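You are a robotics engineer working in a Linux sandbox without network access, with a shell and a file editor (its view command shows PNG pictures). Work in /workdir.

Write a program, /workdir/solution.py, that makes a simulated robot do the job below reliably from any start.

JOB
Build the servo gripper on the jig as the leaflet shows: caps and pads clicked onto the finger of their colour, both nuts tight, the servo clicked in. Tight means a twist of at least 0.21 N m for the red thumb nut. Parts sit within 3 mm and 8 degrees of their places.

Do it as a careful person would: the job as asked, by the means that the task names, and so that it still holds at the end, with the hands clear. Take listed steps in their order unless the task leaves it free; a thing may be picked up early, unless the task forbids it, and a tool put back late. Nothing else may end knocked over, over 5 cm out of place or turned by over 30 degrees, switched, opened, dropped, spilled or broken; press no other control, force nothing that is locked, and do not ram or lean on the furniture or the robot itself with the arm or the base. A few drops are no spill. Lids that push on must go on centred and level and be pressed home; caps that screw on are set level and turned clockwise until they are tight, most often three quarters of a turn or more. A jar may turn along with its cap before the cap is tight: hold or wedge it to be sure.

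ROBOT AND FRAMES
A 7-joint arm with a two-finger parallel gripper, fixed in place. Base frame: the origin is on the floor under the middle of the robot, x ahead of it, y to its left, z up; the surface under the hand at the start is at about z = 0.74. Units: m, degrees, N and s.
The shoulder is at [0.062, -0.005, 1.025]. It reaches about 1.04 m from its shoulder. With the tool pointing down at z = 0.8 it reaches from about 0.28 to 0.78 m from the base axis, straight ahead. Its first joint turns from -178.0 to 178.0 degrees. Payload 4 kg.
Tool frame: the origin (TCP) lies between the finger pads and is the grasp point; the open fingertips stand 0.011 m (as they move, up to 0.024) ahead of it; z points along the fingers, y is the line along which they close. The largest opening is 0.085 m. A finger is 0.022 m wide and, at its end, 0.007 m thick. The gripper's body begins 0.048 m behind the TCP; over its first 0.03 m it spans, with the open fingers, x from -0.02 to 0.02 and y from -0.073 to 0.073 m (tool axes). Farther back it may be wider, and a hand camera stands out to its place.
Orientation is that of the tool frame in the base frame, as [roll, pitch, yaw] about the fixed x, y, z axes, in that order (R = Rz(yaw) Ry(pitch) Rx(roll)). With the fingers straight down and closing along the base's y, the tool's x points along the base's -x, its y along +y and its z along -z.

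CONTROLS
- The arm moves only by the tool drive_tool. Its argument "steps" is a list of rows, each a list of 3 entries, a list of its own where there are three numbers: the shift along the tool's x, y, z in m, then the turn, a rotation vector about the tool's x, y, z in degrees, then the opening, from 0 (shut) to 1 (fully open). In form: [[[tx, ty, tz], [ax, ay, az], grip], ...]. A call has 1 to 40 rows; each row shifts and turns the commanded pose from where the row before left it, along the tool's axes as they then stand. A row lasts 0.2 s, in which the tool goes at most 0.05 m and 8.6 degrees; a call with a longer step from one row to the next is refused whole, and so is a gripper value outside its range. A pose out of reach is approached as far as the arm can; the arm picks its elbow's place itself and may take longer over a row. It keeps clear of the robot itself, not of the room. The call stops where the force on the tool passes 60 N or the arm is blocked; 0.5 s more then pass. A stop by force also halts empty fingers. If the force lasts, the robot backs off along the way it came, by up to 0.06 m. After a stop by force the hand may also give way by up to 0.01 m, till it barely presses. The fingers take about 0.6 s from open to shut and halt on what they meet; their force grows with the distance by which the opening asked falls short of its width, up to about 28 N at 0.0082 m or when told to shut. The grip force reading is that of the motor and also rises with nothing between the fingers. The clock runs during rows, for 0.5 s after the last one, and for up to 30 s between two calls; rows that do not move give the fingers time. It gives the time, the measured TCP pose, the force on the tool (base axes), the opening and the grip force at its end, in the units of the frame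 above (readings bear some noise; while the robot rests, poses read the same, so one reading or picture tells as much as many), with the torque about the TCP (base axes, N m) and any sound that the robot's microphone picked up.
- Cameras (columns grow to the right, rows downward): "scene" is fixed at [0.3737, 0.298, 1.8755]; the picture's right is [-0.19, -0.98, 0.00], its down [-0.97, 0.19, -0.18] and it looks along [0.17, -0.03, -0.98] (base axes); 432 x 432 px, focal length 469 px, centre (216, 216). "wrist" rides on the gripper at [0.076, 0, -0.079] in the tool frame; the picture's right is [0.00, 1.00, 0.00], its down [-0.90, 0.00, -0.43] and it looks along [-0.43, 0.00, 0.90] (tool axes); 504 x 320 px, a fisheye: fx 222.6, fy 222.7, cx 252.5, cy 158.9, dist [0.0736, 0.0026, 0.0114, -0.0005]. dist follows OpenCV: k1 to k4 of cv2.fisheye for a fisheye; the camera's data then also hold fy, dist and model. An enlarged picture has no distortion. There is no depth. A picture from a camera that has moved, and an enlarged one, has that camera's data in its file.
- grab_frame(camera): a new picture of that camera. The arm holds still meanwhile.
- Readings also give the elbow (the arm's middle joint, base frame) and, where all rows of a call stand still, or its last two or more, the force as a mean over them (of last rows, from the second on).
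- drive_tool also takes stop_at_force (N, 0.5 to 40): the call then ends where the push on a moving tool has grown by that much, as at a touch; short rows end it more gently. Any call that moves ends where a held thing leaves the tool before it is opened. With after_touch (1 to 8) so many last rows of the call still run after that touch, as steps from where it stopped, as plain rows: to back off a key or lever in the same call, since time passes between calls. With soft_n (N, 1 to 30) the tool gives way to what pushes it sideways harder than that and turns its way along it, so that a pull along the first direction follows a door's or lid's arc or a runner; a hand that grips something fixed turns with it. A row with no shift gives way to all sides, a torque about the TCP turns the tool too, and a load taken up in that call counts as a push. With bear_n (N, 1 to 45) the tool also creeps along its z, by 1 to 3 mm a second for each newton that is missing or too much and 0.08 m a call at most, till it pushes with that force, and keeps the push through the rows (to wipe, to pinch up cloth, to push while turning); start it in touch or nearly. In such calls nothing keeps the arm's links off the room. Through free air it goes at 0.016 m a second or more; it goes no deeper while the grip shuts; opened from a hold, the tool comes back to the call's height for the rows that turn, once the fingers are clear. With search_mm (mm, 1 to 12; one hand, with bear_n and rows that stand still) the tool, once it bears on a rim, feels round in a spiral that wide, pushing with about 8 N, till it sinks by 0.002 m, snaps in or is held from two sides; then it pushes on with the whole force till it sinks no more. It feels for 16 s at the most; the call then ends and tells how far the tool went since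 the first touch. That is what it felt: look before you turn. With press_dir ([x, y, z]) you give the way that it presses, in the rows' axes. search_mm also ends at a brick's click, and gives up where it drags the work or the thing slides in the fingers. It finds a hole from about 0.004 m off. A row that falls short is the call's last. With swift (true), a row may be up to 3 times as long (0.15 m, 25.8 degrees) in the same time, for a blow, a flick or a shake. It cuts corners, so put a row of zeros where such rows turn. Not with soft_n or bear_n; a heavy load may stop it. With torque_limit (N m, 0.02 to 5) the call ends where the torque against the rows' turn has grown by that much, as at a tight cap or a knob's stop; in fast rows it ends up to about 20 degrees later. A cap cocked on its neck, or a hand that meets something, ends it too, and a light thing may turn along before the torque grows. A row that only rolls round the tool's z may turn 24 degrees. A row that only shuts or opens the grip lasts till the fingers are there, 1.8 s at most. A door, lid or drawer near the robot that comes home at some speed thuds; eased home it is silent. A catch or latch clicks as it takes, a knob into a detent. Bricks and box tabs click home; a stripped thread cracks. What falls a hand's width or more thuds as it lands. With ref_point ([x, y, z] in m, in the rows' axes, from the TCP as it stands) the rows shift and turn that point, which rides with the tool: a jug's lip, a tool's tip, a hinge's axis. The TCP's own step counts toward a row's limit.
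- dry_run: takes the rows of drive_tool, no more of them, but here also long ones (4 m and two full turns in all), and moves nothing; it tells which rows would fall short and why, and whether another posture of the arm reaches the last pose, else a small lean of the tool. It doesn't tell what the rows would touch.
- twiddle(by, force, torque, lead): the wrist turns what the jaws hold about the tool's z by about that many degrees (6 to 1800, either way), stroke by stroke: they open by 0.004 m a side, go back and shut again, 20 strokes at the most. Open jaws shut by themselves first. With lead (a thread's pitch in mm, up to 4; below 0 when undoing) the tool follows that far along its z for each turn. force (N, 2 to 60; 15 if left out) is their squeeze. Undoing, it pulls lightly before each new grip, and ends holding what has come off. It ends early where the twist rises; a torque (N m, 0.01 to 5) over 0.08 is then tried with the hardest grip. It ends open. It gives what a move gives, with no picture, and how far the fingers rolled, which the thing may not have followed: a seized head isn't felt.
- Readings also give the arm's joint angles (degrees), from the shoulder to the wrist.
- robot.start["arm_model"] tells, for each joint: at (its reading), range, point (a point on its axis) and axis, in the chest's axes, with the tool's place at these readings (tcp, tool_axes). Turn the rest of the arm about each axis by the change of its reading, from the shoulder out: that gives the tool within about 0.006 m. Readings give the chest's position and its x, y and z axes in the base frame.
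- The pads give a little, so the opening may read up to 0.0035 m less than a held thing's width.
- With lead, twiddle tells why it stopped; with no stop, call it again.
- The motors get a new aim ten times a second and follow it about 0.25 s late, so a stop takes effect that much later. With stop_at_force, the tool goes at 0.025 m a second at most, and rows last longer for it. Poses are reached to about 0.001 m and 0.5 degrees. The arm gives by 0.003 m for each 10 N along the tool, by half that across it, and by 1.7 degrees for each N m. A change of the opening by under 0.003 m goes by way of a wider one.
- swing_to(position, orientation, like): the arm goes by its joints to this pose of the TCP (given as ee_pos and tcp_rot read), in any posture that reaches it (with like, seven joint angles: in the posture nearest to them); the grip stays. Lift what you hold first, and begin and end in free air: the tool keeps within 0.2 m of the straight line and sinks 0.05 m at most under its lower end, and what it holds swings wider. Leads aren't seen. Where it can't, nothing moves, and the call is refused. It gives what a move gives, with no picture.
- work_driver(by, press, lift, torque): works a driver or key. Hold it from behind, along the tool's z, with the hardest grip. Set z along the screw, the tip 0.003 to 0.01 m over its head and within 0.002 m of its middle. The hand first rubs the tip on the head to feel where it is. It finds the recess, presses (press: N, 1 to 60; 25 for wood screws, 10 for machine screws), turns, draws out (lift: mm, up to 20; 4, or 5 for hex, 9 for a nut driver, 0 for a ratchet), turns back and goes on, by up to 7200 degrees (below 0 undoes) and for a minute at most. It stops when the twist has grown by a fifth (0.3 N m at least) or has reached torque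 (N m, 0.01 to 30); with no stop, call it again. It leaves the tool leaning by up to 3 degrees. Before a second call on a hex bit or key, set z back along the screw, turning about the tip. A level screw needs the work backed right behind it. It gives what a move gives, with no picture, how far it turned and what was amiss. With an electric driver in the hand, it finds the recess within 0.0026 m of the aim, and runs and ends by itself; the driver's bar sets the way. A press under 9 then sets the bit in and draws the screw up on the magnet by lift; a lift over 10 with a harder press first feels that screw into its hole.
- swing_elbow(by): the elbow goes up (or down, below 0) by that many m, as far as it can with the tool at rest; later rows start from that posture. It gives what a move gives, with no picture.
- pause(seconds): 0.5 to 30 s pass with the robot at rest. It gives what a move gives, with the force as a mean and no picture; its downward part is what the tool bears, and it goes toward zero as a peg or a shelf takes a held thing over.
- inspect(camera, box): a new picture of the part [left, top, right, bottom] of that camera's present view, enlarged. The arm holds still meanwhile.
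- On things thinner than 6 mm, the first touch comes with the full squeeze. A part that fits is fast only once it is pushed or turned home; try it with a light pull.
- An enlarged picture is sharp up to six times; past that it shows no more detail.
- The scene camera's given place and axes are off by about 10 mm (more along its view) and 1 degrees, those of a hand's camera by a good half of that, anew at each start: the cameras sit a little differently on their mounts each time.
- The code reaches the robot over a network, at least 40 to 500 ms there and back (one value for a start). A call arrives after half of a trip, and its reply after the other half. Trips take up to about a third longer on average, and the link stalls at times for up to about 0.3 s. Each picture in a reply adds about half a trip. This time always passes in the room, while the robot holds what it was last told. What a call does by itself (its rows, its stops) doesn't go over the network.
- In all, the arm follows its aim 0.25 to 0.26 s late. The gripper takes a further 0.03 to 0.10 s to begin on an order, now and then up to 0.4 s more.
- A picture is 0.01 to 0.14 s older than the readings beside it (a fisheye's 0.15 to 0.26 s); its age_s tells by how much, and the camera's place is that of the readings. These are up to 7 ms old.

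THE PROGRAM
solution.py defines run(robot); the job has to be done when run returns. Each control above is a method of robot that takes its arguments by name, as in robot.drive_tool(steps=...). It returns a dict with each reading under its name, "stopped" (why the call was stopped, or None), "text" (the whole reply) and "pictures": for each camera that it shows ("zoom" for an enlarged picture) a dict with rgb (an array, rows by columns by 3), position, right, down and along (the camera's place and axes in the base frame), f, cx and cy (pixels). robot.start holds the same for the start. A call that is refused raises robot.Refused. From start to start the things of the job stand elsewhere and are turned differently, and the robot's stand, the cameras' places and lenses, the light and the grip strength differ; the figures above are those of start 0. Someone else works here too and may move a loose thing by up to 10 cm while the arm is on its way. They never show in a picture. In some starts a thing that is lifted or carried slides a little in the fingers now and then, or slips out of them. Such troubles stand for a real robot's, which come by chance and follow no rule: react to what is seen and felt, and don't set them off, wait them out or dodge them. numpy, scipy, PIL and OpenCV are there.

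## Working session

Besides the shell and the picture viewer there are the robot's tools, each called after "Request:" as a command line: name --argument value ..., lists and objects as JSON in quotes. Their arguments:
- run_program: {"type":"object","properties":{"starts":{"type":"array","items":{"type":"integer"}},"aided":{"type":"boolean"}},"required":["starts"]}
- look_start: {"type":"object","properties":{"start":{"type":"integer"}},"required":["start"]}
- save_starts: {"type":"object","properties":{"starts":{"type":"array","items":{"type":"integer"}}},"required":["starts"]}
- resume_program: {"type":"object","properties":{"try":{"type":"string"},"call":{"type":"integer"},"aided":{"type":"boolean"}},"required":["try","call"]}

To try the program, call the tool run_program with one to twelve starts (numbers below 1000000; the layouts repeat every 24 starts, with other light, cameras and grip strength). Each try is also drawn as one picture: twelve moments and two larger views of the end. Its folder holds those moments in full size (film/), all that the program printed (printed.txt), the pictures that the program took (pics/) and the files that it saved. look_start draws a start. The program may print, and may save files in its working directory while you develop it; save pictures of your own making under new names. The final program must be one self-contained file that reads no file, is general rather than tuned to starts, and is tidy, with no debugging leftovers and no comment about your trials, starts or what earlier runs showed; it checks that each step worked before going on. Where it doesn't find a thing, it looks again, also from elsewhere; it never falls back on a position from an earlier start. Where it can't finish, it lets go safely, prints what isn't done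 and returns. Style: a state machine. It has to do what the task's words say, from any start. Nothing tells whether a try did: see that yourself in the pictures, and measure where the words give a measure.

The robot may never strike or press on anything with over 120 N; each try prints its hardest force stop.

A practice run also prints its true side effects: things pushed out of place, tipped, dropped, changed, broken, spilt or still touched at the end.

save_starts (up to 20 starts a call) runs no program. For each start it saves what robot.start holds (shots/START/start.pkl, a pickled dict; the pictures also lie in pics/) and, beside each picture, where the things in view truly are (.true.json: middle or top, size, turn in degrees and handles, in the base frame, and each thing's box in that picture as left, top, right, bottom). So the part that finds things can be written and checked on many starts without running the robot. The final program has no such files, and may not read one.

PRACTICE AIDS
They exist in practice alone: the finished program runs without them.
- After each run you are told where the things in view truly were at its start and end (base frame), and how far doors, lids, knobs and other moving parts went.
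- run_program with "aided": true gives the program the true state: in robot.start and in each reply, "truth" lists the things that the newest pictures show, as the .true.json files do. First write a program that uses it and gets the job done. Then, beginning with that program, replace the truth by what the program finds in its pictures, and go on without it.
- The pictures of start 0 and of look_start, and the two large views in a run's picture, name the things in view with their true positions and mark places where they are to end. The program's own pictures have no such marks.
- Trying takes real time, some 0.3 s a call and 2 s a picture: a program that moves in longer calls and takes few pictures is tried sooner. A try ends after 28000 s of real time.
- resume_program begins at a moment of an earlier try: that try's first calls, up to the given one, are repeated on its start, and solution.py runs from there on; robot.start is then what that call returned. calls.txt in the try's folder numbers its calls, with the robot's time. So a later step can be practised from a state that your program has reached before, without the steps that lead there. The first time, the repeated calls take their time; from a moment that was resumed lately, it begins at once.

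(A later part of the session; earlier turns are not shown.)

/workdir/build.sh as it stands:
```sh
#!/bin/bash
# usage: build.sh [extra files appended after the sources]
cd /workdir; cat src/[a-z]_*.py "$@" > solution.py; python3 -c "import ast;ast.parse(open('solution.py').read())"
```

Request:
run_program --starts '[120,121,122,123,126,128,129,131,137,139]'

```text
start 120: the program ran to its end; ended at 1623 s after 916 calls; force stops 0; side effects: none; picture: runs/035_start120/film.png
truly, at the start (base frame, m): black palm plate middle [0.524, 0.331, 0.759], turned -77.0 degrees; orange finger middle [0.503, -0.002, 0.754], turned -93.0 degrees; orange gear arm middle [0.719, 0.017, 0.745], turned 7.0 degrees; white link middle [0.65, -0.092, 0.745], turned -99.0 degrees; green finger middle [0.612, 0.562, 0.754], turned -94.0 degrees; green gear arm middle [0.73, 0.422, 0.745], turned -143.0 degrees; white link middle [0.79, 0.548, 0.745], turned 115.0 degrees; brass pinion middle [0.535, -0.205, 0.749], turned -95.0 degrees; blue cover plate middle [0.565, 0.437, 0.747], turned -85.0 degrees; metal spacer middle [0.732, -0.114, 0.746], turned -107.0 degrees; metal spacer middle [0.61, -0.031, 0.746], turned -174.0 degrees; orange retaining cap middle [0.628, 0.017, 0.747], turned 168.0 degrees; orange retaining cap middle [0.451, -0.105, 0.747], turned 32.0 degrees; orange fingertip pad middle [0.464, 0.25, 0.75], turned -45.0 degrees; green retaining cap middle [0.427, -0.149, 0.747], turned 113.0 degrees; green retaining cap middle [0.829, -0.115, 0.747], turned 62.0 degrees
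truly, at the end (base frame, m): black palm plate middle [0.585, 0.17, 0.767], turned -90.0 degrees; orange finger middle [0.669, 0.108, 0.762], turned -90.0 degrees; orange gear arm middle [0.587, 0.126, 0.764], turned -90.0 degrees; white link middle [0.644, 0.22, 0.764], turned -115.0 degrees; green finger middle [0.67, 0.232, 0.762], turned -90.0 degrees; green gear arm middle [0.588, 0.214, 0.764], turned -90.0 degrees; white link middle [0.644, 0.12, 0.764], turned -65.0 degrees; blue cover plate middle [0.585, 0.17, 0.777], turned -91.0 degrees; orange retaining cap middle [0.607, 0.091, 0.776], turned -176.0 degrees; orange retaining cap middle [0.657, 0.091, 0.776], turned 64.0 degrees; orange fingertip pad middle [0.723, 0.125, 0.769], turned -90.0 degrees; green retaining cap middle [0.608, 0.249, 0.776], turned 171.0 degrees; green retaining cap middle [0.658, 0.249, 0.776], turned 166.0 degrees; green fingertip pad middle [0.724, 0.215, 0.769], turned -89.0 degrees; red thumb nut middle [0.505, 0.17, 0.786], turned -38.0 degrees; red thumb nut middle [0.665, 0.169, 0.786], turned 176.0 degrees
    find_jig calibrate survey
    0 palm @37: insert
    1 green finger @58: park insert
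    2 orange finger @90: insert
    3 green gear arm @111: park insert
    4 orange gear arm @146: insert
    5 pinion @165: insert
    6 link @185: insert
   #242 438s d3 F[0.1 0.4 0.9] Tz 0.01 g17.8 rel[0.2 0.8 0.4 1.0 -0.4 -0.2] q7 -64 the tool went since the first touch: [-0.0014, -0.0005, -0.0004] / stopped in row 3: it sa
    7 link @204: park unwind insert insert
    8 green pad @247: insert
    9 orange pad @270: insert
    10 green cap @290: insert
   #321 574s d10 F[-0.1 0.4 -0.5] Tz -0.02 g0.1 at[699 18 800] q7 3 stopped in row 10: the held thing left the tool; the commanded pose is now the measured on
    11 green cap @312: park lost <1.17 91d z8> rescue park unwind <1.13 90d z8> rescue park unwind <1.26 0d z-1> insert
    12 orange cap @399: insert
    13 orange cap @420: insert
    14 spacer @442: insert
    15 spacer @461: insert
    16 cover @482: insert
     0.60:r18 >+17 0.60:r180 >+22 0.60:r180 >+2 0.60:r180 >+3 0.30:r158S 0.30:r28S >+13 F28 static [17, 20, 23] >+1 
    17 thumb nut @505: insert screw
   #644 1198s d18 F[-1.2 3.6 0.2] Tz 0.01 g0.2 at[503 53 820] q7 -15 stopped in row 12: the held thing left the tool; the commanded pose is now the measured on
     0.60:r18 >+17 0.60:r180 >+10 0.60:r180 >+14 0.60:r180 >+23 0.30:r15S 0.30:r27S >-0 F28 static [15, 22, 23] >+1 
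    18 thumb nut @634: lost <1.35 180d z16> rescue park unwind <0.95 90d z14> rescue park unwind <1.32 0d z0> insert screw
    19 servo @831: insert
The gripper is built.
    20 end @853: finish
END done 20 calls 854 pics 113 real 2237

start 121: the program ran to its end; ended at 1403 s after 898 calls; force stops 0; side effects: none; picture: runs/035_start121/film.png
truly, at the start (base frame, m): black palm plate middle [0.225, 0.515, 0.759], turned -47.0 degrees; orange finger middle [0.444, 0.187, 0.754], turned -45.0 degrees; orange gear arm middle [0.52, 0.311, 0.745], turned -63.0 degrees; white link middle [0.647, 0.371, 0.745], turned 101.0 degrees; green finger middle [0.067, 0.655, 0.754], turned -43.0 degrees; green gear arm middle [0.348, 0.681, 0.745], turned -153.0 degrees; white link middle [0.304, 0.805, 0.745], turned 146.0 degrees; brass pinion middle [0.599, 0.153, 0.749], turned 61.0 degrees; blue cover plate middle [0.14, 0.591, 0.747], turned -56.0 degrees; metal spacer middle [0.417, 0.277, 0.746], turned -51.0 degrees; orange retaining cap middle [0.745, 0.242, 0.747], turned 88.0 degrees; orange retaining cap middle [0.654, 0.115, 0.747], turned -90.0 degrees; orange fingertip pad middle [0.234, 0.317, 0.75], turned -111.0 degrees; green retaining cap middle [0.396, 0.232, 0.747], turned -109.0 degrees; green retaining cap middle [0.542, 0.178, 0.747], turned 143.0 degrees; green fingertip pad middle [0.515, 0.141, 0.75], turned -19.0 degrees
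truly, at the end (base frame, m): black palm plate middle [0.364, 0.392, 0.767], turned -45.0 degrees; orange finger middle [0.468, 0.408, 0.762], turned -45.0 degrees; orange gear arm middle [0.396, 0.363, 0.764], turned -45.0 degrees; white link middle [0.371, 0.469, 0.764], turned 110.0 degrees; green finger middle [0.38, 0.496, 0.762], turned -45.0 degrees; green gear arm middle [0.335, 0.425, 0.764], turned -45.0 degrees; white link middle [0.441, 0.399, 0.764], turned -20.0 degrees; blue cover plate middle [0.364, 0.392, 0.777], turned -45.0 degrees; orange retaining cap middle [0.472, 0.388, 0.776], turned 120.0 degrees; orange retaining cap middle [0.436, 0.352, 0.776], turned -59.0 degrees; orange fingertip pad middle [0.494, 0.459, 0.769], turned -45.0 degrees; green retaining cap middle [0.324, 0.464, 0.776], turned -80.0 degrees; green retaining cap middle [0.359, 0.5, 0.776], turned -174.0 degrees; green fingertip pad middle [0.43, 0.522, 0.769], turned -45.0 degrees; red thumb nut middle [0.421, 0.449, 0.786], turned 112.0 degrees; red thumb nut middle [0.307, 0.336, 0.786], turned -46.0 degrees
    find_jig calibrate survey
    0 palm @37: insert
    1 green finger @61: insert
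    2 orange finger @82: insert insert
    3 green gear arm @110: park insert
    4 orange gear arm @147: insert
    5 pinion @168: insert
    6 link @202: insert
    7 link @223: park unwind insert
    8 green pad @259: insert
   #304 474s d3 F[0.6 -1.2 0.2] Tz -0.04 g15.6 rel[0.0 0.4 0.1 0.0 0.2 -0.3] q7 -3 the tool went since the first touch: [-0.0006, -0.0012, -0.0132] / heard: snap / stopped i
    9 orange pad @284: insert insert
    10 green cap @310: insert
    11 green cap @332: insert
    12 orange cap @354: insert
    13 orange cap @378: park insert insert
    14 spacer @419: insert
    15 spacer @440: insert
   #469 727s d14 F[0.9 -0.2 -0.2] Tz 0.01 g0.0 at[265 477 809] q7 -30 stopped in row 8: the held thing left the tool; the commanded pose is now the measured one
    16 cover @460: lost <1.60 0d z-1> insert
     0.60:r18 >+17 0.60:r180 >+18 0.60:r180 >+8 0.30:r27S 0.30:r3S >+0 F23 static [22, 23, 28] >+2 
    17 thumb nut @507: insert screw
   #633 1036s d1 F[-0.5 -0.3 -0.3] Tz 0.01 g0.0 at[520 538 799] q7 138 stopped in row 1: the held thing left the tool; the commanded pose is now the measured one
     0.60:r18 >+18 0.60:r180 >+6 0.60:r180 >+3 0.60:r180 >+2 0.60:r180 >+7 0.60:r180 >+1 0.60:r180 >+1 0.60:r180 >+15 0.30:r8S 0.30:r27S >-1 F22 static [21, 26, 27] >+2 
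    18 thumb nut @622: unwind lost <1.28 0d z0> insert screw
    19 servo @810: insert
The gripper is built.
    20 end @835: finish
END done 20 calls 836 pics 109 real 2016

start 122: the program ran to its end; ended at 1689 s after 921 calls; force stops 0; side effects: none; picture: runs/035_start122/film.png
truly, at the start (base frame, m): black palm plate middle [0.372, 0.352, 0.759], turned -38.0 degrees; orange finger middle [0.585, 0.048, 0.754], turned -63.0 degrees; orange gear arm middle [0.711, 0.19, 0.745], turned -45.0 degrees; white link middle [0.94, 0.107, 0.745], turned 11.0 degrees; green finger middle [0.2, 0.503, 0.754], turned 163.0 degrees; green gear arm middle [0.482, 0.469, 0.745], turned -78.0 degrees; white link middle [0.457, 0.66, 0.745], turned -8.0 degrees; brass pinion middle [0.738, 0.079, 0.749], turned 136.0 degrees; blue cover plate middle [0.328, 0.468, 0.747], turned -42.0 degrees; orange retaining cap middle [0.719, 0.029, 0.747], turned -90.0 degrees; orange retaining cap middle [0.818, 0.019, 0.747], turned -92.0 degrees; orange fingertip pad middle [0.792, 0.144, 0.75], turned -153.0 degrees; green retaining cap middle [0.641, -0.015, 0.747], turned 39.0 degrees; green retaining cap middle [0.623, -0.092, 0.747], turned -62.0 degrees; green fingertip pad middle [0.764, -0.05, 0.75], turned -130.0 degrees; red thumb nut middle [0.455, 0.102, 0.748], turned 65.0 degrees
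truly, at the end (base frame, m): black palm plate middle [0.505, 0.251, 0.767], turned -45.0 degrees; orange finger middle [0.609, 0.267, 0.762], turned -45.0 degrees; orange gear arm middle [0.538, 0.222, 0.764], turned -45.0 degrees; white link middle [0.582, 0.257, 0.764], turned -20.0 degrees; green finger middle [0.521, 0.355, 0.762], turned -45.0 degrees; green gear arm middle [0.476, 0.284, 0.764], turned -45.0 degrees; white link middle [0.512, 0.328, 0.764], turned 110.0 degrees; blue cover plate middle [0.505, 0.251, 0.777], turned -45.0 degrees; orange retaining cap middle [0.578, 0.211, 0.776], turned -60.0 degrees; orange retaining cap middle [0.613, 0.246, 0.776], turned -56.0 degrees; orange fingertip pad middle [0.635, 0.317, 0.769], turned -45.0 degrees; green retaining cap middle [0.465, 0.323, 0.776], turned 83.0 degrees; green retaining cap middle [0.501, 0.358, 0.776], turned -2.0 degrees; green fingertip pad middle [0.571, 0.381, 0.769], turned -46.0 degrees; red thumb nut middle [0.562, 0.307, 0.786], turned 56.0 degrees; red thumb nut middle [0.449, 0.195, 0.786], turned 175.0 degrees
    find_jig calibrate survey
    0 palm @37: insert
    1 green finger @56: insert
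    2 orange finger @80: insert
    3 green gear arm @102: insert
    4 orange gear arm @124: insert
    5 pinion @143: insert
    6 link @167: park unwind insert
    7 link @203: park unwind insert
    8 green pad @242: insert
    9 orange pad @262: park insert
    10 green cap @297: insert
    11 green cap @319: insert
    12 orange cap @345: insert
    13 orange cap @366: park insert
    14 spacer @400: insert
    15 spacer @420: park insert
    16 cover @455: insert
     0.60:r18 >+16 0.60:r180 >+14 0.60:r180 >+1 0.60:r180 >+1 0.60:r180 >+1 0.60:r180 >+1 0.60:r180 >+1 0.60:r180 >+1 0.60:r180 >+1 0.60:r180 >+1 0.30:r22S 0.30:r4S >-1 F29 static [19, 19, 22] >+7 
    17 thumb nut @475: insert screw
     0.60:r18 >+15 0.60:r180 >+13 0.60:r180 >+1 0.60:r180 >+1 0.60:r180 >+1 0.60:r180 >+3 0.60:r180 >+8 0.60:r180 >+1 0.30:r31S 0.30:r28S >-0 F28 static [26, 30, 31] >+1 
    18 thumb nut @652: unwind park insert screw
    19 servo @830: search insert
The gripper is built.
    20 end @858: finish
END done 20 calls 859 pics 106 real 2381

start 123: the program ran to its end; ended at 816 s after 414 calls; force stops 0; side effects: gr cap on the floor; picture: runs/035_start123/film.png
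truly, at the start (base frame, m): black palm plate middle [0.237, 0.512, 0.759], turned -48.0 degrees; orange finger middle [0.494, 0.238, 0.754], turned -34.0 degrees; orange gear arm middle [0.609, 0.369, 0.745], turned 80.0 degrees; white link middle [0.741, 0.178, 0.745], turned -87.0 degrees; green finger middle [0.027, 0.651, 0.754], turned 77.0 degrees; green gear arm middle [0.304, 0.736, 0.745], turned 70.0 degrees; white link middle [0.208, 0.809, 0.745], turned 11.0 degrees; brass pinion middle [0.674, 0.142, 0.749], turned -155.0 degrees; blue cover plate middle [0.167, 0.614, 0.747], turned -43.0 degrees; metal spacer middle [0.814, 0.351, 0.746], turned -45.0 degrees; metal spacer middle [0.691, 0.422, 0.746], turned 163.0 degrees; orange retaining cap middle [0.445, 0.289, 0.747], turned -147.0 degrees; orange retaining cap middle [0.622, 0.053, 0.747], turned 50.0 degrees; orange fingertip pad middle [0.712, 0.492, 0.75], turned -91.0 degrees; green retaining cap middle [0.763, 0.405, 0.747], turned -106.0 degrees; green retaining cap middle [0.605, 0.102, 0.747], turned -114.0 degrees
truly, at the end (base frame, m): black palm plate middle [0.399, 0.428, 0.767], turned -45.0 degrees; orange finger middle [0.503, 0.443, 0.762], turned -45.0 degrees; orange gear arm middle [0.432, 0.399, 0.764], turned -45.0 degrees; white link middle [0.405, 0.504, 0.764], turned -70.0 degrees; green finger middle [0.415, 0.532, 0.762], turned -45.0 degrees; green gear arm middle [0.37, 0.46, 0.764], turned -45.0 degrees; white link middle [0.476, 0.434, 0.764], turned -20.0 degrees; brass pinion middle [0.379, 0.397, 0.768], turned -116.0 degrees; blue cover plate middle [0.167, 0.614, 0.747], turned -43.0 degrees; metal spacer middle [0.814, 0.351, 0.746], turned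 -45.0 degrees; metal spacer middle [0.691, 0.422, 0.746], turned 163.0 degrees; orange retaining cap middle [0.445, 0.289, 0.747], turned -147.0 degrees; orange retaining cap middle [0.622, 0.053, 0.747], turned 50.0 degrees; orange fingertip pad middle [0.529, 0.493, 0.769], turned -45.0 degrees; green retaining cap middle [0.763, 0.405, 0.747], turned -106.0 degrees; green fingertip pad middle [0.465, 0.558, 0.769], turned -44.0 degrees
    find_jig calibrate survey
    0 palm @37: insert
    1 green finger @60: insert
    2 orange finger @81: insert
    3 green gear arm @102: insert
    4 orange gear arm @134: insert
    5 pinion @157: insert
    6 link @180: insert
    7 link @202: park insert
    8 green pad @236: insert
    9 orange pad @261: park unwind insert
   #309 592s d21 F[-3.0 1.4 0.8] Tz 0.01 g0.0 at[442 365 808] q7 -2 stopped in row 14: the held thing left the tool; the commanded pose is now the measured on
   #310 593s d1 F[0.3 0.5 0.6] Tz 0.01 g0.0 at[443 361 808] q7 -3 heard: thud
Stopped: no green cap is found that the hand can take. Not fitted: green cap, green cap, orange cap, orange cap, spacer, spacer, cover, thumb nut, thumb nut, servo.
    10 green cap @298: lost <-0.01 90d z25> <-0.07 90d z25> <0.03 90d z25> search search search search search search search <-0.06 90d z26> search <-0.03 90d z25> search search search search search search search search search search search give_up(no green cap is found that the hand can take)
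END done 10 calls 414 pics 83 real 717

start 126: the program ran to its end; ended at 1521 s after 1028 calls; force stops 0; side effects: none; picture: runs/035_start126/film.png
truly, at the start (base frame, m): black palm plate middle [0.309, 0.35, 0.759], turned -39.0 degrees; orange finger middle [0.479, 0.118, 0.754], turned -83.0 degrees; orange gear arm middle [0.723, 0.247, 0.745], turned -30.0 degrees; white link middle [0.853, 0.13, 0.745], turned -132.0 degrees; green finger middle [0.179, 0.517, 0.754], turned 25.0 degrees; green gear arm middle [0.419, 0.519, 0.745], turned -9.0 degrees; white link middle [0.369, 0.636, 0.745], turned 103.0 degrees; brass pinion middle [0.698, 0.067, 0.749], turned 99.0 degrees; blue cover plate middle [0.261, 0.422, 0.747], turned -47.0 degrees; metal spacer middle [0.834, 0.04, 0.746], turned 120.0 degrees; orange retaining cap middle [0.575, 0.18, 0.747], turned 124.0 degrees; orange retaining cap middle [0.791, 0.077, 0.747], turned 128.0 degrees; orange fingertip pad middle [0.634, -0.078, 0.75], turned 57.0 degrees; green retaining cap middle [0.329, 0.233, 0.747], turned -128.0 degrees; green retaining cap middle [0.71, 0.122, 0.747], turned -175.0 degrees; green fingertip pad middle [0.571, 0.052, 0.75], turned 46.0 degrees
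truly, at the end (base frame, m): orange finger middle [0.574, 0.302, 0.762], turned -45.0 degrees; orange gear arm middle [0.503, 0.257, 0.764], turned -45.0 degrees; white link middle [0.547, 0.293, 0.764], turned 160.0 degrees; green finger middle [0.486, 0.39, 0.762], turned -45.0 degrees; green gear arm middle [0.442, 0.319, 0.764], turned -45.0 degrees; white link middle [0.477, 0.363, 0.764], turned 111.0 degrees; blue cover plate middle [0.471, 0.287, 0.777], turned -45.0 degrees; orange retaining cap middle [0.542, 0.246, 0.776], turned 137.0 degrees; orange retaining cap middle [0.577, 0.281, 0.776], turned 157.0 degrees; orange fingertip pad middle [0.6, 0.352, 0.769], turned 136.0 degrees; green retaining cap middle [0.43, 0.358, 0.776], turned -125.0 degrees; green retaining cap middle [0.465, 0.394, 0.776], turned -144.0 degrees; green fingertip pad middle [0.536, 0.416, 0.769], turned 135.0 degrees; red thumb nut middle [0.414, 0.23, 0.786], turned 148.0 degrees; red thumb nut middle [0.527, 0.343, 0.786], turned -124.0 degrees; gripper servo middle [0.459, 0.264, 0.798], turned -45.0 degrees
    find_jig calibrate survey
    0 palm @37: insert
    1 green finger @61: insert
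    2 orange finger @83: insert
    3 green gear arm @103: insert
    4 orange gear arm @127: park insert
    5 pinion @163: insert
    6 link @183: insert
   #231 343s d1 F[0.1 -0.1 -0.1] Tz 0.00 g0.0 at[683 179 796] q7 4 stopped in row 1: the held thing left the tool; the commanded pose is now the measured one
   #253 377s d10 F[-0.8 0.9 -0.4] Tz 0.02 g0.0 at[559 284 812] q7 -36 stopped in row 8: the held thing left the tool; the commanded pose is now the measured one
    7 link @208: park lost <1.47 0d z-0> lost <1.51 0d z-0> insert
    8 green pad @288: insert
    9 orange pad @309: insert
    10 green cap @332: insert
    11 green cap @356: insert
    12 orange cap @379: insert
    13 orange cap @402: park insert insert
    14 spacer @444: insert
   #489 715s d13 F[-0.4 1.9 0.2] Tz -0.03 g0.2 at[439 222 818] q7 2 stopped in row 11: the held thing left the tool; the commanded pose is now the measured on
    15 spacer @467: park lost <1.12 0d z0> insert
    16 cover @524: insert
     0.60:r18 >+16 0.60:r180 >+9 0.60:r180 >+1 0.60:r180 >+1 0.60:r180 >+1 0.60:r180 >+1 0.60:r180 >+1 0.60:r180 >+1 0.60:r180 >+6 0.60:r180 >+5 0.30:r27S 0.30:r30S >-0 F23 static [21, 23, 24] >+2 
    17 thumb nut @547: insert screw
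     0.60:r18 >+15 0.60:r180 >+8 0.60:r180 >+1 0.60:r180 >+2 0.60:r180 >+1 0.60:r180 >+2 0.60:r180 >+2 0.60:r180 >+1 0.60:r180 >+1 0.60:r180 >+1 0.30:r22S 0.30:r26S >-1 F24 static [20, 22, 32] >+5 
    18 thumb nut @727: park insert screw
    19 servo @922: park insert insert
The gripper is built.
    20 end @965: finish
END done 20 calls 966 pics 122 real 2295

start 128: the program ran to its end; ended at 1371 s after 889 calls; force stops 0; side effects: none; picture: runs/035_start128/film.png
truly, at the start (base frame, m): black palm plate middle [0.272, 0.386, 0.759], turned -41.0 degrees; orange finger middle [0.496, 0.157, 0.754], turned -52.0 degrees; orange gear arm middle [0.668, 0.318, 0.745], turned -3.0 degrees; white link middle [0.649, -0.086, 0.745], turned 109.0 degrees; green finger middle [0.134, 0.547, 0.754], turned 111.0 degrees; green gear arm middle [0.369, 0.547, 0.745], turned 148.0 degrees; white link middle [0.329, 0.659, 0.745], turned -94.0 degrees; brass pinion middle [0.631, 0.155, 0.749], turned -139.0 degrees; blue cover plate middle [0.207, 0.473, 0.747], turned -49.0 degrees; metal spacer middle [0.561, 0.249, 0.746], turned 125.0 degrees; orange retaining cap middle [0.396, 0.151, 0.747], turned -175.0 degrees; orange retaining cap middle [0.823, 0.079, 0.747], turned 75.0 degrees; orange fingertip pad middle [0.721, 0.218, 0.75], turned 93.0 degrees; green retaining cap middle [0.608, 0.098, 0.747], turned 65.0 degrees; green retaining cap middle [0.603, 0.263, 0.747], turned 104.0 degrees; green fingertip pad middle [0.67, 0.0, 0.75], turned 153.0 degrees
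truly, at the end (base frame, m): black palm plate middle [0.435, 0.322, 0.767], turned -45.0 degrees; orange finger middle [0.539, 0.337, 0.762], turned -45.0 degrees; orange gear arm middle [0.467, 0.292, 0.764], turned -45.0 degrees; white link middle [0.512, 0.328, 0.764], turned -20.0 degrees; green finger middle [0.45, 0.425, 0.762], turned -45.0 degrees; green gear arm middle [0.406, 0.354, 0.764], turned -44.0 degrees; white link middle [0.441, 0.399, 0.764], turned -70.0 degrees; blue cover plate middle [0.435, 0.321, 0.777], turned -45.0 degrees; orange retaining cap middle [0.507, 0.281, 0.776], turned -173.0 degrees; orange retaining cap middle [0.542, 0.317, 0.776], turned 110.0 degrees; orange fingertip pad middle [0.565, 0.387, 0.769], turned 135.0 degrees; green retaining cap middle [0.43, 0.429, 0.776], turned 95.0 degrees; green retaining cap middle [0.395, 0.394, 0.776], turned 118.0 degrees; green fingertip pad middle [0.501, 0.452, 0.769], turned 135.0 degrees; red thumb nut middle [0.492, 0.378, 0.786], turned -175.0 degrees; red thumb nut middle [0.378, 0.265, 0.786], turned 173.0 degrees
    find_jig calibrate survey
    0 palm @37: insert
    1 green finger @56: insert
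    2 orange finger @78: insert
    3 green gear arm @97: insert
    4 orange gear arm @124: park insert
    5 pinion @159: insert
    6 link @180: insert
    7 link @209: insert
    8 green pad @236: insert
    9 orange pad @258: insert
    10 green cap @282: insert
    11 green cap @303: insert
    12 orange cap @329: insert
    13 orange cap @352: park insert
    14 spacer @390: insert
    15 spacer @412: insert insert
    16 cover @437: insert
     0.60:r18 >+15 0.60:r180 >+12 0.60:r180 >+1 0.60:r180 >+1 0.60:r180 >+0 0.60:r180 >+0 0.60:r180 >+1 0.60:r180 >+0 0.60:r180 >+1 0.60:r180 >+1 0.30:r22S 0.30:r28S >+0 F24 static [20, 20, 28] >+3 
    17 thumb nut @459: insert screw
   #667 1076s d3 F[0.2 1.4 0.8] Tz -0.01 g27.5 rel[-0.4 -0.5 -4.2 0.6 0.4 -0.6] q7 -21 the tool went since the first touch: [-0.001, 0.0002, -0.0034] / stopped in row 3: it sank
     0.60:r18 >+13 0.60:r180 >+6 0.60:r180 >+5 0.60:r180 >+17 0.60:r180 >+2 0.30:r4S 0.30:r32S >-0 F24 static [27, 29, 29] >+1 
    18 thumb nut @640: insert insert screw
    19 servo @785: park unwind insert
The gripper is built.
    20 end @826: finish
END done 20 calls 827 pics 101 real 1978

start 129: the program ran to its end; ended at 1375 s after 898 calls; force stops 0; side effects: none; picture: runs/035_start129/film.png
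truly, at the start (base frame, m): black palm plate middle [0.293, 0.355, 0.759], turned -44.0 degrees; orange finger middle [0.573, 0.115, 0.754], turned 136.0 degrees; orange gear arm middle [0.727, 0.219, 0.745], turned -35.0 degrees; white link middle [0.897, 0.203, 0.745], turned 45.0 degrees; green finger middle [0.377, 0.688, 0.754], turned 53.0 degrees; green gear arm middle [0.421, 0.488, 0.745], turned -31.0 degrees; white link middle [0.356, 0.582, 0.745], turned -39.0 degrees; brass pinion middle [0.673, 0.391, 0.749], turned 165.0 degrees; blue cover plate middle [0.249, 0.491, 0.747], turned -61.0 degrees; metal spacer middle [0.627, 0.227, 0.746], turned 73.0 degrees; metal spacer middle [0.806, 0.172, 0.746], turned -15.0 degrees; orange retaining cap middle [0.444, 0.068, 0.747], turned 7.0 degrees; orange retaining cap middle [0.719, 0.129, 0.747], turned 45.0 degrees; orange fingertip pad middle [0.639, 0.012, 0.75], turned -139.0 degrees; green retaining cap middle [0.706, 0.022, 0.747], turned -145.0 degrees; green retaining cap middle [0.817, 0.116, 0.747], turned -1.0 degrees
truly, at the end (base frame, m): black palm plate middle [0.471, 0.286, 0.767], turned -45.0 degrees; orange finger middle [0.574, 0.302, 0.762], turned -45.0 degrees; orange gear arm middle [0.503, 0.258, 0.764], turned -45.0 degrees; white link middle [0.547, 0.293, 0.764], turned -20.0 degrees; green finger middle [0.486, 0.39, 0.762], turned -45.0 degrees; green gear arm middle [0.442, 0.319, 0.764], turned -44.0 degrees; white link middle [0.477, 0.363, 0.764], turned -70.0 degrees; blue cover plate middle [0.47, 0.287, 0.777], turned -45.0 degrees; orange retaining cap middle [0.542, 0.246, 0.776], turned 24.0 degrees; orange retaining cap middle [0.578, 0.282, 0.776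], turned 60.0 degrees; orange fingertip pad middle [0.6, 0.353, 0.769], turned -45.0 degrees; green retaining cap middle [0.43, 0.358, 0.776], turned -84.0 degrees; green retaining cap middle [0.465, 0.394, 0.776], turned 32.0 degrees; green fingertip pad middle [0.536, 0.416, 0.769], turned -45.0 degrees; red thumb nut middle [0.414, 0.23, 0.786], turned -104.0 degrees; red thumb nut middle [0.527, 0.343, 0.786], turned -22.0 degrees
    find_jig calibrate survey
    0 palm @37: insert
    1 green finger @56: park insert
    2 orange finger @92: insert
    3 green gear arm @116: insert
    4 orange gear arm @139: insert
    5 pinion @159: park insert
    6 link @205: insert
    7 link @224: park insert
    8 green pad @261: insert
    9 orange pad @282: insert
    10 green cap @307: insert
    11 green cap @329: park insert
    12 orange cap @366: insert
    13 orange cap @388: insert
    14 spacer @411: insert
    15 spacer @432: park insert
    16 cover @469: insert
     0.60:r18 >+17 0.60:r180 >+14 0.60:r180 >+1 0.60:r180 >+1 0.60:r180 >+8 0.60:r180 >+21 0.30:r16S 0.30:r30S >-0 F37 static [30, 32, 42] >-0 
    17 thumb nut @492: insert screw
     0.60:r18 >+18 0.60:r180 >+11 0.60:r180 >+11 0.60:r180 >+0 0.60:r180 >+0 0.60:r180 >+0 0.60:r180 >+0 0.60:r180 >+10 0.30:r3S 0.30:r59S >-1 F36 static [24, 36, 38] >+1 
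    18 thumb nut @637: insert screw
    19 servo @800: park insert
The gripper is built.
    20 end @835: finish
END done 20 calls 836 pics 102 real 2098

start 131: the program ran to its end; ended at 1473 s after 910 calls; force stops 0; side effects: none; picture: runs/035_start131/film.png
truly, at the start (base frame, m): black palm plate middle [0.291, 0.491, 0.759], turned -54.0 degrees; orange finger middle [0.497, 0.202, 0.754], turned -41.0 degrees; orange gear arm middle [0.628, 0.31, 0.745], turned -54.0 degrees; white link middle [0.774, 0.192, 0.745], turned 86.0 degrees; green finger middle [0.116, 0.607, 0.754], turned -83.0 degrees; green gear arm middle [0.403, 0.639, 0.745], turned 111.0 degrees; white link middle [0.211, 0.717, 0.745], turned 168.0 degrees; brass pinion middle [0.849, 0.26, 0.749], turned -16.0 degrees; blue cover plate middle [0.208, 0.535, 0.747], turned -44.0 degrees; metal spacer middle [0.676, 0.168, 0.746], turned 48.0 degrees; metal spacer middle [0.604, 0.394, 0.746], turned -84.0 degrees; orange retaining cap middle [0.623, 0.205, 0.747], turned -26.0 degrees; orange retaining cap middle [0.643, 0.138, 0.747], turned 170.0 degrees; orange fingertip pad middle [0.514, 0.128, 0.75], turned 63.0 degrees; green retaining cap middle [0.688, 0.211, 0.747], turned -29.0 degrees; green retaining cap middle [0.454, 0.248, 0.747], turned 31.0 degrees
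truly, at the end (base frame, m): black palm plate middle [0.435, 0.393, 0.767], turned -45.0 degrees; orange finger middle [0.539, 0.408, 0.762], turned -45.0 degrees; orange gear arm middle [0.467, 0.364, 0.764], turned -45.0 degrees; white link middle [0.512, 0.399, 0.764], turned -20.0 degrees; green finger middle [0.45, 0.496, 0.762], turned -45.0 degrees; green gear arm middle [0.406, 0.425, 0.764], turned -45.0 degrees; white link middle [0.442, 0.469, 0.764], turned 110.0 degrees; blue cover plate middle [0.435, 0.393, 0.777], turned -45.0 degrees; orange retaining cap middle [0.507, 0.352, 0.776], turned 3.0 degrees; orange retaining cap middle [0.542, 0.388, 0.776], turned -162.0 degrees; orange fingertip pad middle [0.565, 0.458, 0.769], turned 136.0 degrees; green retaining cap middle [0.395, 0.464, 0.776], turned 14.0 degrees; green retaining cap middle [0.43, 0.5, 0.776], turned -29.0 degrees; green fingertip pad middle [0.501, 0.522, 0.769], turned -46.0 degrees; red thumb nut middle [0.492, 0.449, 0.786], turned 42.0 degrees; red thumb nut middle [0.378, 0.336, 0.786], turned 48.0 degrees
    find_jig calibrate survey
    0 palm @37: insert
    1 green finger @61: insert
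    2 orange finger @85: insert
    3 green gear arm @106: insert
    4 orange gear arm @131: insert
    5 pinion @153: park insert
    6 link @190: park insert insert
    7 link @236: park insert insert
    8 green pad @282: insert
    9 orange pad @304: insert
    10 green cap @326: insert
    11 green cap @350: park insert
    12 orange cap @385: insert
    13 orange cap @408: insert
    14 spacer @431: insert
    15 spacer @451: insert insert
    16 cover @479: insert
     0.60:r18 >+16 0.60:r180 >+11 0.60:r180 >+8 0.60:r180 >+13 0.30:r2S 0.30:r3S >-1 F32 static [36, 36, 40] >+1 
    17 thumb nut @499: insert screw
     0.60:r18 >+14 0.60:r180 >-6 0.60:r180 >+8 0.60:r180 >-6 0.60:r180 >+8 0.60:r180 >+0 0.60:r180 >+10 0.60:r180 >+0 0.60:r180 >+20 0.30:r7S 0.30:r5S >-0 F32 static [26, 34, 36] >+1 
    18 thumb nut @634: unwind insert screw
    19 servo @805: unwind park insert insert
The gripper is built.
    20 end @847: finish
END done 20 calls 848 pics 101 real 2166

start 137: the program ran to its end; ended at 1223 s after 816 calls; force stops 0; side effects: none; picture: runs/035_start137/film.png
truly, at the start (base frame, m): black palm plate middle [0.569, 0.387, 0.759], turned -85.0 degrees; orange finger middle [0.49, 0.031, 0.754], turned -9.0 degrees; orange gear arm middle [0.582, 0.027, 0.745], turned -94.0 degrees; white link middle [0.672, 0.032, 0.745], turned 79.0 degrees; green finger middle [0.447, 0.625, 0.754], turned -7.0 degrees; green gear arm middle [0.658, 0.51, 0.745], turned -103.0 degrees; white link middle [0.77, 0.433, 0.745], turned -130.0 degrees; brass pinion middle [0.526, -0.151, 0.749], turned 155.0 degrees; blue cover plate middle [0.48, 0.474, 0.747], turned -92.0 degrees; metal spacer middle [0.391, 0.075, 0.746],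 turned 121.0 degrees; metal spacer middle [0.696, -0.043, 0.746], turned -62.0 degrees; orange fingertip pad middle [0.58, -0.144, 0.75], turned 116.0 degrees; green retaining cap middle [0.386, 0.134, 0.747], turned -96.0 degrees; green fingertip pad middle [0.722, -0.15, 0.75], turned -52.0 degrees; red thumb nut middle [0.466, -0.106, 0.748], turned -147.0 degrees; red thumb nut middle [0.409, -0.205, 0.748], turned -29.0 degrees
truly, at the end (base frame, m): orange finger middle [0.619, 0.157, 0.762], turned -90.0 degrees; orange gear arm middle [0.538, 0.176, 0.764], turned -91.0 degrees; white link middle [0.594, 0.27, 0.764], turned 65.0 degrees; green finger middle [0.619, 0.282, 0.762], turned -90.0 degrees; green gear arm middle [0.538, 0.264, 0.764], turned -90.0 degrees; white link middle [0.594, 0.17, 0.764], turned 115.0 degrees; blue cover plate middle [0.536, 0.22, 0.777], turned -90.0 degrees; orange retaining cap middle [0.557, 0.14, 0.776], turned 42.0 degrees; orange retaining cap middle [0.607, 0.14, 0.776], turned -12.0 degrees; orange fingertip pad middle [0.673, 0.174, 0.769], turned 89.0 degrees; green retaining cap middle [0.607, 0.299, 0.776], turned -96.0 degrees; green retaining cap middle [0.557, 0.299, 0.776], turned 85.0 degrees; green fingertip pad middle [0.673, 0.265, 0.769], turned -90.0 degrees; red thumb nut middle [0.615, 0.22, 0.786], turned 121.0 degrees; red thumb nut middle [0.455, 0.22, 0.786], turned -119.0 degrees; gripper servo middle [0.511, 0.213, 0.797], turned -90.0 degrees
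    find_jig calibrate survey
    0 palm @37: insert
    1 green finger @57: insert
    2 orange finger @79: insert
    3 green gear arm @100: park insert
    4 orange gear arm @135: insert insert
    5 pinion @167: insert
    6 link @188: insert
   #246 374s d3 F[1.7 0.0 1.2] Tz -0.03 g18.0 rel[-0.1 0.6 0.4 0.0 -0.2 -0.1] q7 -60 the tool went since the first touch: [-0.0012, -0.0003, -0.0159] / stopped in row 3: it sa
    7 link @208: park insert insert
    8 green pad @251: insert
    9 orange pad @271: insert
    10 green cap @296: insert
    11 green cap @318: insert
    12 orange cap @339: insert
    13 orange cap @360: park insert
    14 spacer @396: insert
    15 spacer @420: insert
    16 cover @444: insert
     0.60:r18 >+15 0.60:r180 >+22 0.60:r180 >+1 0.60:r180 >+1 0.60:r180 >+12 0.30:r8S 0.30:r1S >-0 F45 static [32, 37, 44] >+1 
    17 thumb nut @465: insert screw
     0.60:r18 >+14 0.60:r180 >+13 0.60:r180 >+10 0.60:r180 >+15 0.30:r9S 0.30:r4S >-4 F45 static [36, 41, 44] >+0 
    18 thumb nut @600: insert screw
    19 servo @724: unwind insert insert
The gripper is built.
    20 end @753: finish
END done 20 calls 754 pics 94 real 1937

start 139: the program ran to its end; ended at 1795 s after 969 calls; force stops 0; side effects: none; picture: runs/035_start139/film.png
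truly, at the start (base frame, m): black palm plate middle [0.24, 0.487, 0.759], turned -45.0 degrees; orange finger middle [0.456, 0.262, 0.754], turned -45.0 degrees; orange gear arm middle [0.64, 0.422, 0.745], turned -34.0 degrees; white link middle [0.722, 0.277, 0.745], turned 45.0 degrees; green finger middle [0.076, 0.648, 0.754], turned 146.0 degrees; green gear arm middle [0.287, 0.644, 0.745], turned -51.0 degrees; white link middle [0.34, 0.841, 0.745], turned 82.0 degrees; brass pinion middle [0.486, 0.178, 0.749], turned -118.0 degrees; blue cover plate middle [0.165, 0.558, 0.747], turned -44.0 degrees; metal spacer middle [0.53, 0.238, 0.746], turned 30.0 degrees; metal spacer middle [0.588, 0.115, 0.746], turned 42.0 degrees; orange retaining cap middle [0.707, 0.138, 0.747], turned 141.0 degrees; orange retaining cap middle [0.67, 0.294, 0.747], turned 1.0 degrees; orange fingertip pad middle [0.273, 0.312, 0.75], turned -151.0 degrees; green retaining cap middle [0.533, 0.331, 0.747], turned 8.0 degrees; green retaining cap middle [0.756, 0.466, 0.747], turned -68.0 degrees
truly, at the end (base frame, m): black palm plate middle [0.4, 0.428, 0.767], turned -45.0 degrees; orange finger middle [0.504, 0.444, 0.762], turned -45.0 degrees; orange gear arm middle [0.432, 0.399, 0.764], turned -45.0 degrees; white link middle [0.406, 0.505, 0.764], turned -70.0 degrees; green finger middle [0.415, 0.532, 0.762], turned -45.0 degrees; green gear arm middle [0.371, 0.461, 0.764], turned -45.0 degrees; white link middle [0.477, 0.435, 0.764], turned -20.0 degrees; blue cover plate middle [0.4, 0.428, 0.777], turned -45.0 degrees; orange retaining cap middle [0.507, 0.423, 0.776], turned 172.0 degrees; orange retaining cap middle [0.472, 0.388, 0.776], turned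 16.0 degrees; orange fingertip pad middle [0.53, 0.494, 0.769], turned 136.0 degrees; green retaining cap middle [0.359, 0.5, 0.776], turned 32.0 degrees; green retaining cap middle [0.395, 0.535, 0.776], turned -32.0 degrees; green fingertip pad middle [0.466, 0.558, 0.769], turned -45.0 degrees; red thumb nut middle [0.456, 0.484, 0.786], turned 173.0 degrees; red thumb nut middle [0.343, 0.371, 0.786], turned -168.0 degrees
    find_jig calibrate survey
    0 palm @37: insert
    1 green finger @56: insert
    2 orange finger @78: insert
    3 green gear arm @98: insert
   #156 300s d3 F[1.6 0.2 6.4] Tz -0.07 g17.8 rel[-0.5 1.2 0.0 1.6 -0.2 -0.9] q7 -57 the tool went since the first touch: [-0.0007, -0.0009, 0.0001]
    4 orange gear arm @123: park insert insert
   #171 326s d12 F[-1.1 -0.4 -0.5] Tz 0.00 g0.0 at[387 382 820] q7 -55 stopped in row 10: the held thing left the tool; the commanded pose is now the measured on
    5 pinion @161: lost <1.37 0d z-0> insert
    6 link @206: insert
    7 link @225: park insert
    8 green pad @259: insert
    9 orange pad @283: insert
   #315 590s d12 F[-3.3 1.5 -0.3] Tz -0.03 g0.2 at[404 460 810] q7 -2 stopped in row 8: the held thing left the tool; the commanded pose is now the measured one
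    10 green cap @304: lost <1.28 90d z8> rescue park unwind <1.26 0d z-0> insert
    11 green cap @372: park insert
    12 orange cap @412: insert
    13 orange cap @434: insert
    14 spacer @458: insert
    15 spacer @479: search <-0.01 90d z36> <0.02 90d z36> <-0.04 90d z16> <-0.00 90d z37> search search <0.05 90d z16> <0.08 90d z15> <-0.02 90d z26> search <-0.04 90d z37> search <0.07 90d z37> search insert
    16 cover @598: insert
     0.60:r18 >+18 0.60:r180 >+20 0.60:r180 >+11 0.30:r4S 0.30:r2S >-0 F34 static [27, 32, 32] >+1 
    17 thumb nut @621: insert screw
     0.60:r18 >+15 0.60:r180 >+23 0.60:r180 >+2 0.60:r180 >+15 0.30:r14S 0.30:r2S >-0 F34 static [22, 24, 24] >+1 
    18 thumb nut @735: unwind insert screw
    19 servo @863: park insert insert
The gripper is built.
    20 end @906: finish
END done 20 calls 907 pics 138 real 2510
```

```bash
cd /workdir && ./build.sh && cmp solution.py tmp/plain_v3.py && echo "plain restored"
```

```text
plain restored
```

```bash
cd /workdir && grep -n -A22 '^== 10 ' runs/035_start123/detail.txt | cut -c1-230; for s in 120 121 126 139; do echo "=== $s"; grep -B3 -A22 'left the tool' runs/035_start$s/detail.txt | grep -E 'left the tool|fit[0-9]|heard|suspects|carry_over|park|^--' | cut -c1-200; done
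```

```text
395:== 10 green cap call 298 clock 563.2 real 459 q [47. 62.  2. 40. -2. 78. -1.]
396-  choose
397-  approach
398-   #299 573s d17 F[0.5 -0.9 0.5] Tz 0.03 g85.3 at[604 99 842] aim[-0.8 0.8 -0.3 0.1 0.2 0.2] q7 -3 
399-   #300 575s pause F[0.4 0.0 0.4] Tz -0.01 g85.3 at[604 99 842] aim[-0.7 0.8 -0.5 0.1 0.2 0.2] q7 -3 
400-    settle pic48 share 0.92 score 0.91 at 376.51 -84.81 moved 0.2
401-  pick builds=True cost 0.2 lean 0 twist -10 open 26 hold [0 0]
402-   #302 577s d4 F[-0.5 0.3 -0.4] Tz -0.01 g25.9 rel[-1.1 1.1 -75.5 0.1 0.2 0.3] aim[-1.1 1.1 -0.5 0.1 0.2 0.3] q7 -3 
403-   #303 580s d12 F[0.0 0.5 0.4] Tz 0.01 g25.9 rel[-1.0 0.4 -18.0 0.1 0.1 0.3] aim[-0.3 0.1 -0.3 0.0 0.0 0.1] q7 -2 
404-   #304 582s d1 F[0.6 -0.8 0.3] Tz 0.02 g25.9 rel[0.5 1.1 -17.5 0.1 0.2 -0.2] aim[0.2 0.6 -0.3 0.1 0.1 -0.1] q7 -2 
405-   #305 582s d1 F[1.0 -0.1 0.3] Tz -0.01 g25.9 rel[0.3 0.6 -17.5 0.1 0.2 -0.2] aim[0.3 0.6 -0.6 0.1 0.2 -0.2] q7 -2 
406-   #306 585s d7 F[0.7 0.1 -0.2] Tz -0.01 g25.9 rel[-0.3 -0.4 -0.1 0.1 0.1 -0.2] aim[-0.3 -0.4 -0.1 0.1 0.1 -0.2] q7 -2 
407-   #307 586s d1 F[0.9 0.6 2.1] Tz -0.04 g16.0 rel[0.2 -0.2 -1.2 0.0 -0.1 0.2] aim[0.2 -0.2 -1.2 0.0 -0.1 0.2] q7 -2 
408-   #308 588s d4 F[0.0 -0.6 -1.5] Tz -0.04 g16.0 rel[-0.4 0.6 -29.9 0.0 -0.1 0.2] aim[-0.4 0.6 0.1 0.0 -0.1 0.2] q7 -2 
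409-  carry_over
410-   #309 592s d21 F[-3.0 1.4 0.8] Tz 0.01 g0.0 at[442 365 808] aim[0.0 0.0 0.0 0.0 0.0 0.0] q7 -2 stopped in row 14: the held thing left the tool; the commanded pose is now the measured on
411-  lost
412-   #310 593s d1 F[0.3 0.5 0.6] Tz 0.01 g0.0 at[443 361 808] aim[-0.7 3.6 -0.4 -0.3 0.1 0.3] q7 -3 heard: thud
413-   #311 594s d3 F[-0.4 -0.2 0.8] Tz -0.02 g0.0 at[444 361 860] aim[-0.6 4.3 -1.6 -0.3 0.2 0.3] q7 -3 
414-   #312 596s d7 F[0.2 0.1 -0.3] Tz 0.02 g85.0 at[395 318 940] aim[-1.4 2.1 -0.7 -0.5 0.1 0.3] q7 -0 
415-  look_round
416-   #313 598s pause F[0.0 -0.4 0.3] Tz 0.00 g85.0 at[395 318 940] aim[-1.2 2.1 -0.5 -0.5 0.1 0.3] q7 -0 
417-    suspects pic49 ['-60 86 18 s0.38', '-72 39 18 s0.21', '-37 128 38 s0.18', '-63 22 31 s0.12', '-51 97 18 s0.07']
=== 120
  park
   #321 574s d10 F[-0.1 0.4 -0.5] Tz -0.02 g0.1 at[699 18 800] aim[0.0 0.0 0.0 0.0 0.0 0.0] q7 3 stopped in row 10: the held thing left the tool; the commanded pose is now the measured on
    suspects pic51 ['169 140 -0 s1.09', '-28 131 31 s0.19', '-38 117 17 s0.14', '307 -32 16 s0.05', '106 261 8 s0.03']
    fit0 pic54 green cap score 1.17 tilt 91 at 169 140 -0 spot 169 140 -0
--
  carry_over
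   #644 1198s d18 F[-1.2 3.6 0.2] Tz 0.01 g0.2 at[503 53 820] aim[0.0 0.0 0.0 0.0 0.0 0.0] q7 -15 stopped in row 12: the held thing left the tool; the commanded pose is now the measured on
    suspects pic90 ['176 -80 -0 s1.40', '113 -199 1 s0.00', '94 -193 7 s0.00', '359 -193 5 s-0.00', '191 -198 5 s-0.00']
    fit3 pic93 thumb nut score 1.35 tilt 180 at 177 -80 -1 spot 176 -80 -0
=== 121
  carry_over
   #469 727s d14 F[0.9 -0.2 -0.2] Tz 0.01 g0.0 at[265 477 809] aim[0.0 0.0 0.0 0.0 0.0 0.0] q7 -30 stopped in row 8: the held thing left the tool; the commanded pose is now the measured one
    suspects pic71 ['-155 -13 -4 s1.66', '-203 -222 19 s-0.01', '-402 -136 20 s-0.02', '86 -142 24 s-0.05', '76 121 38 s-0.04']
    fit0 pic74 cover score 1.60 tilt 0 at -155 -13 -4 spot -155 -13 -4
--
   #633 1036s d1 F[-0.5 -0.3 -0.3] Tz 0.01 g0.0 at[520 538 799] aim[0.0 0.0 0.0 0.0 0.0 0.0] q7 138 stopped in row 1: the held thing left the tool; the commanded pose is now the measured one
    suspects pic88 ['7 215 -1 s1.19', '1 82 53 s0.04', '-28 262 6 s0.00', '-93 61 42 s-0.00', '124 275 6 s-0.00']
    fit1 pic91 thumb nut score 1.28 tilt 0 at 6 214 1 spot 7 215 -1
=== 126
   #231 343s d1 F[0.1 -0.1 -0.1] Tz 0.00 g0.0 at[683 179 796] aim[0.0 0.0 0.0 0.0 0.0 0.0] q7 4 stopped in row 1: the held thing left the tool; the commanded pose is now the measured one
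    suspects pic37 ['242 68 -3 s1.63', '166 298 1 s0.01', '109 33 31 s-0.01', '102 -19 9 s-0.02', '99 -73 9 s-0.04']
    fit0 pic40 link score 1.47 tilt 0 at 242 68 -3 spot 242 68 -3
--
  carry_over
   #253 377s d10 F[-0.8 0.9 -0.4] Tz 0.02 g0.0 at[559 284 812] aim[0.0 0.0 0.0 0.0 0.0 0.0] q7 -36 stopped in row 8: the held thing left the tool; the commanded pose is now the measured one
    suspects pic42 ['189 64 -3 s1.58', '-47 56 28 s0.22', '63 -83 15 s0.02', '-126 -81 5 s0.00', '160 60 46 s0.11']
    fit1 pic45 link score 1.51 tilt 0 at 189 64 -3 spot 189 64 -3
--
  carry_over
   #489 715s d13 F[-0.4 1.9 0.2] Tz -0.03 g0.2 at[439 222 818] aim[0.0 0.0 0.0 0.0 0.0 0.0] q7 2 stopped in row 11: the held thing left the tool; the commanded pose is now the measured on
    suspects pic74 ['131 -13 -2 s1.54', '-16 39 30 s0.52', '3 73 31 s0.52', '20 39 28 s0.41', '68 -78 8 s0.27']
    fit2 pic77 spacer score 1.12 tilt 0 at 131 -12 -2 spot 131 -13 -2
=== 139
  carry_over
   #171 326s d12 F[-1.1 -0.4 -0.5] Tz 0.00 g0.0 at[387 382 820] aim[0.0 0.0 0.0 0.0 0.0 0.0] q7 -55 stopped in row 10: the held thing left the tool; the commanded pose is now the measured on
    suspects pic31 ['161 -37 -0 s1.30', '23 -192 5 s0.01', '99 -205 5 s-0.00', '229 -203 6 s-0.00', '-85 -204 3 s-0.00']
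    fit0 pic34 pinion score 1.37 tilt 0 at 161 -37 -2 spot 161 -37 -0
--
  carry_over
   #315 590s d12 F[-3.3 1.5 -0.3] Tz -0.03 g0.2 at[404 460 810] aim[0.0 0.0 0.0 0.0 0.0 0.0] q7 -2 stopped in row 8: the held thing left the tool; the commanded pose is now the measured one
    suspects pic52 ['141 69 -0 s1.17', '-64 88 19 s0.36', '-77 41 18 s0.27', '-43 136 37 s0.08', '-53 102 16 s0.07']
    fit1 pic55 green cap score 1.28 tilt 90 at 140 69 -0 spot 141 69 -0
```

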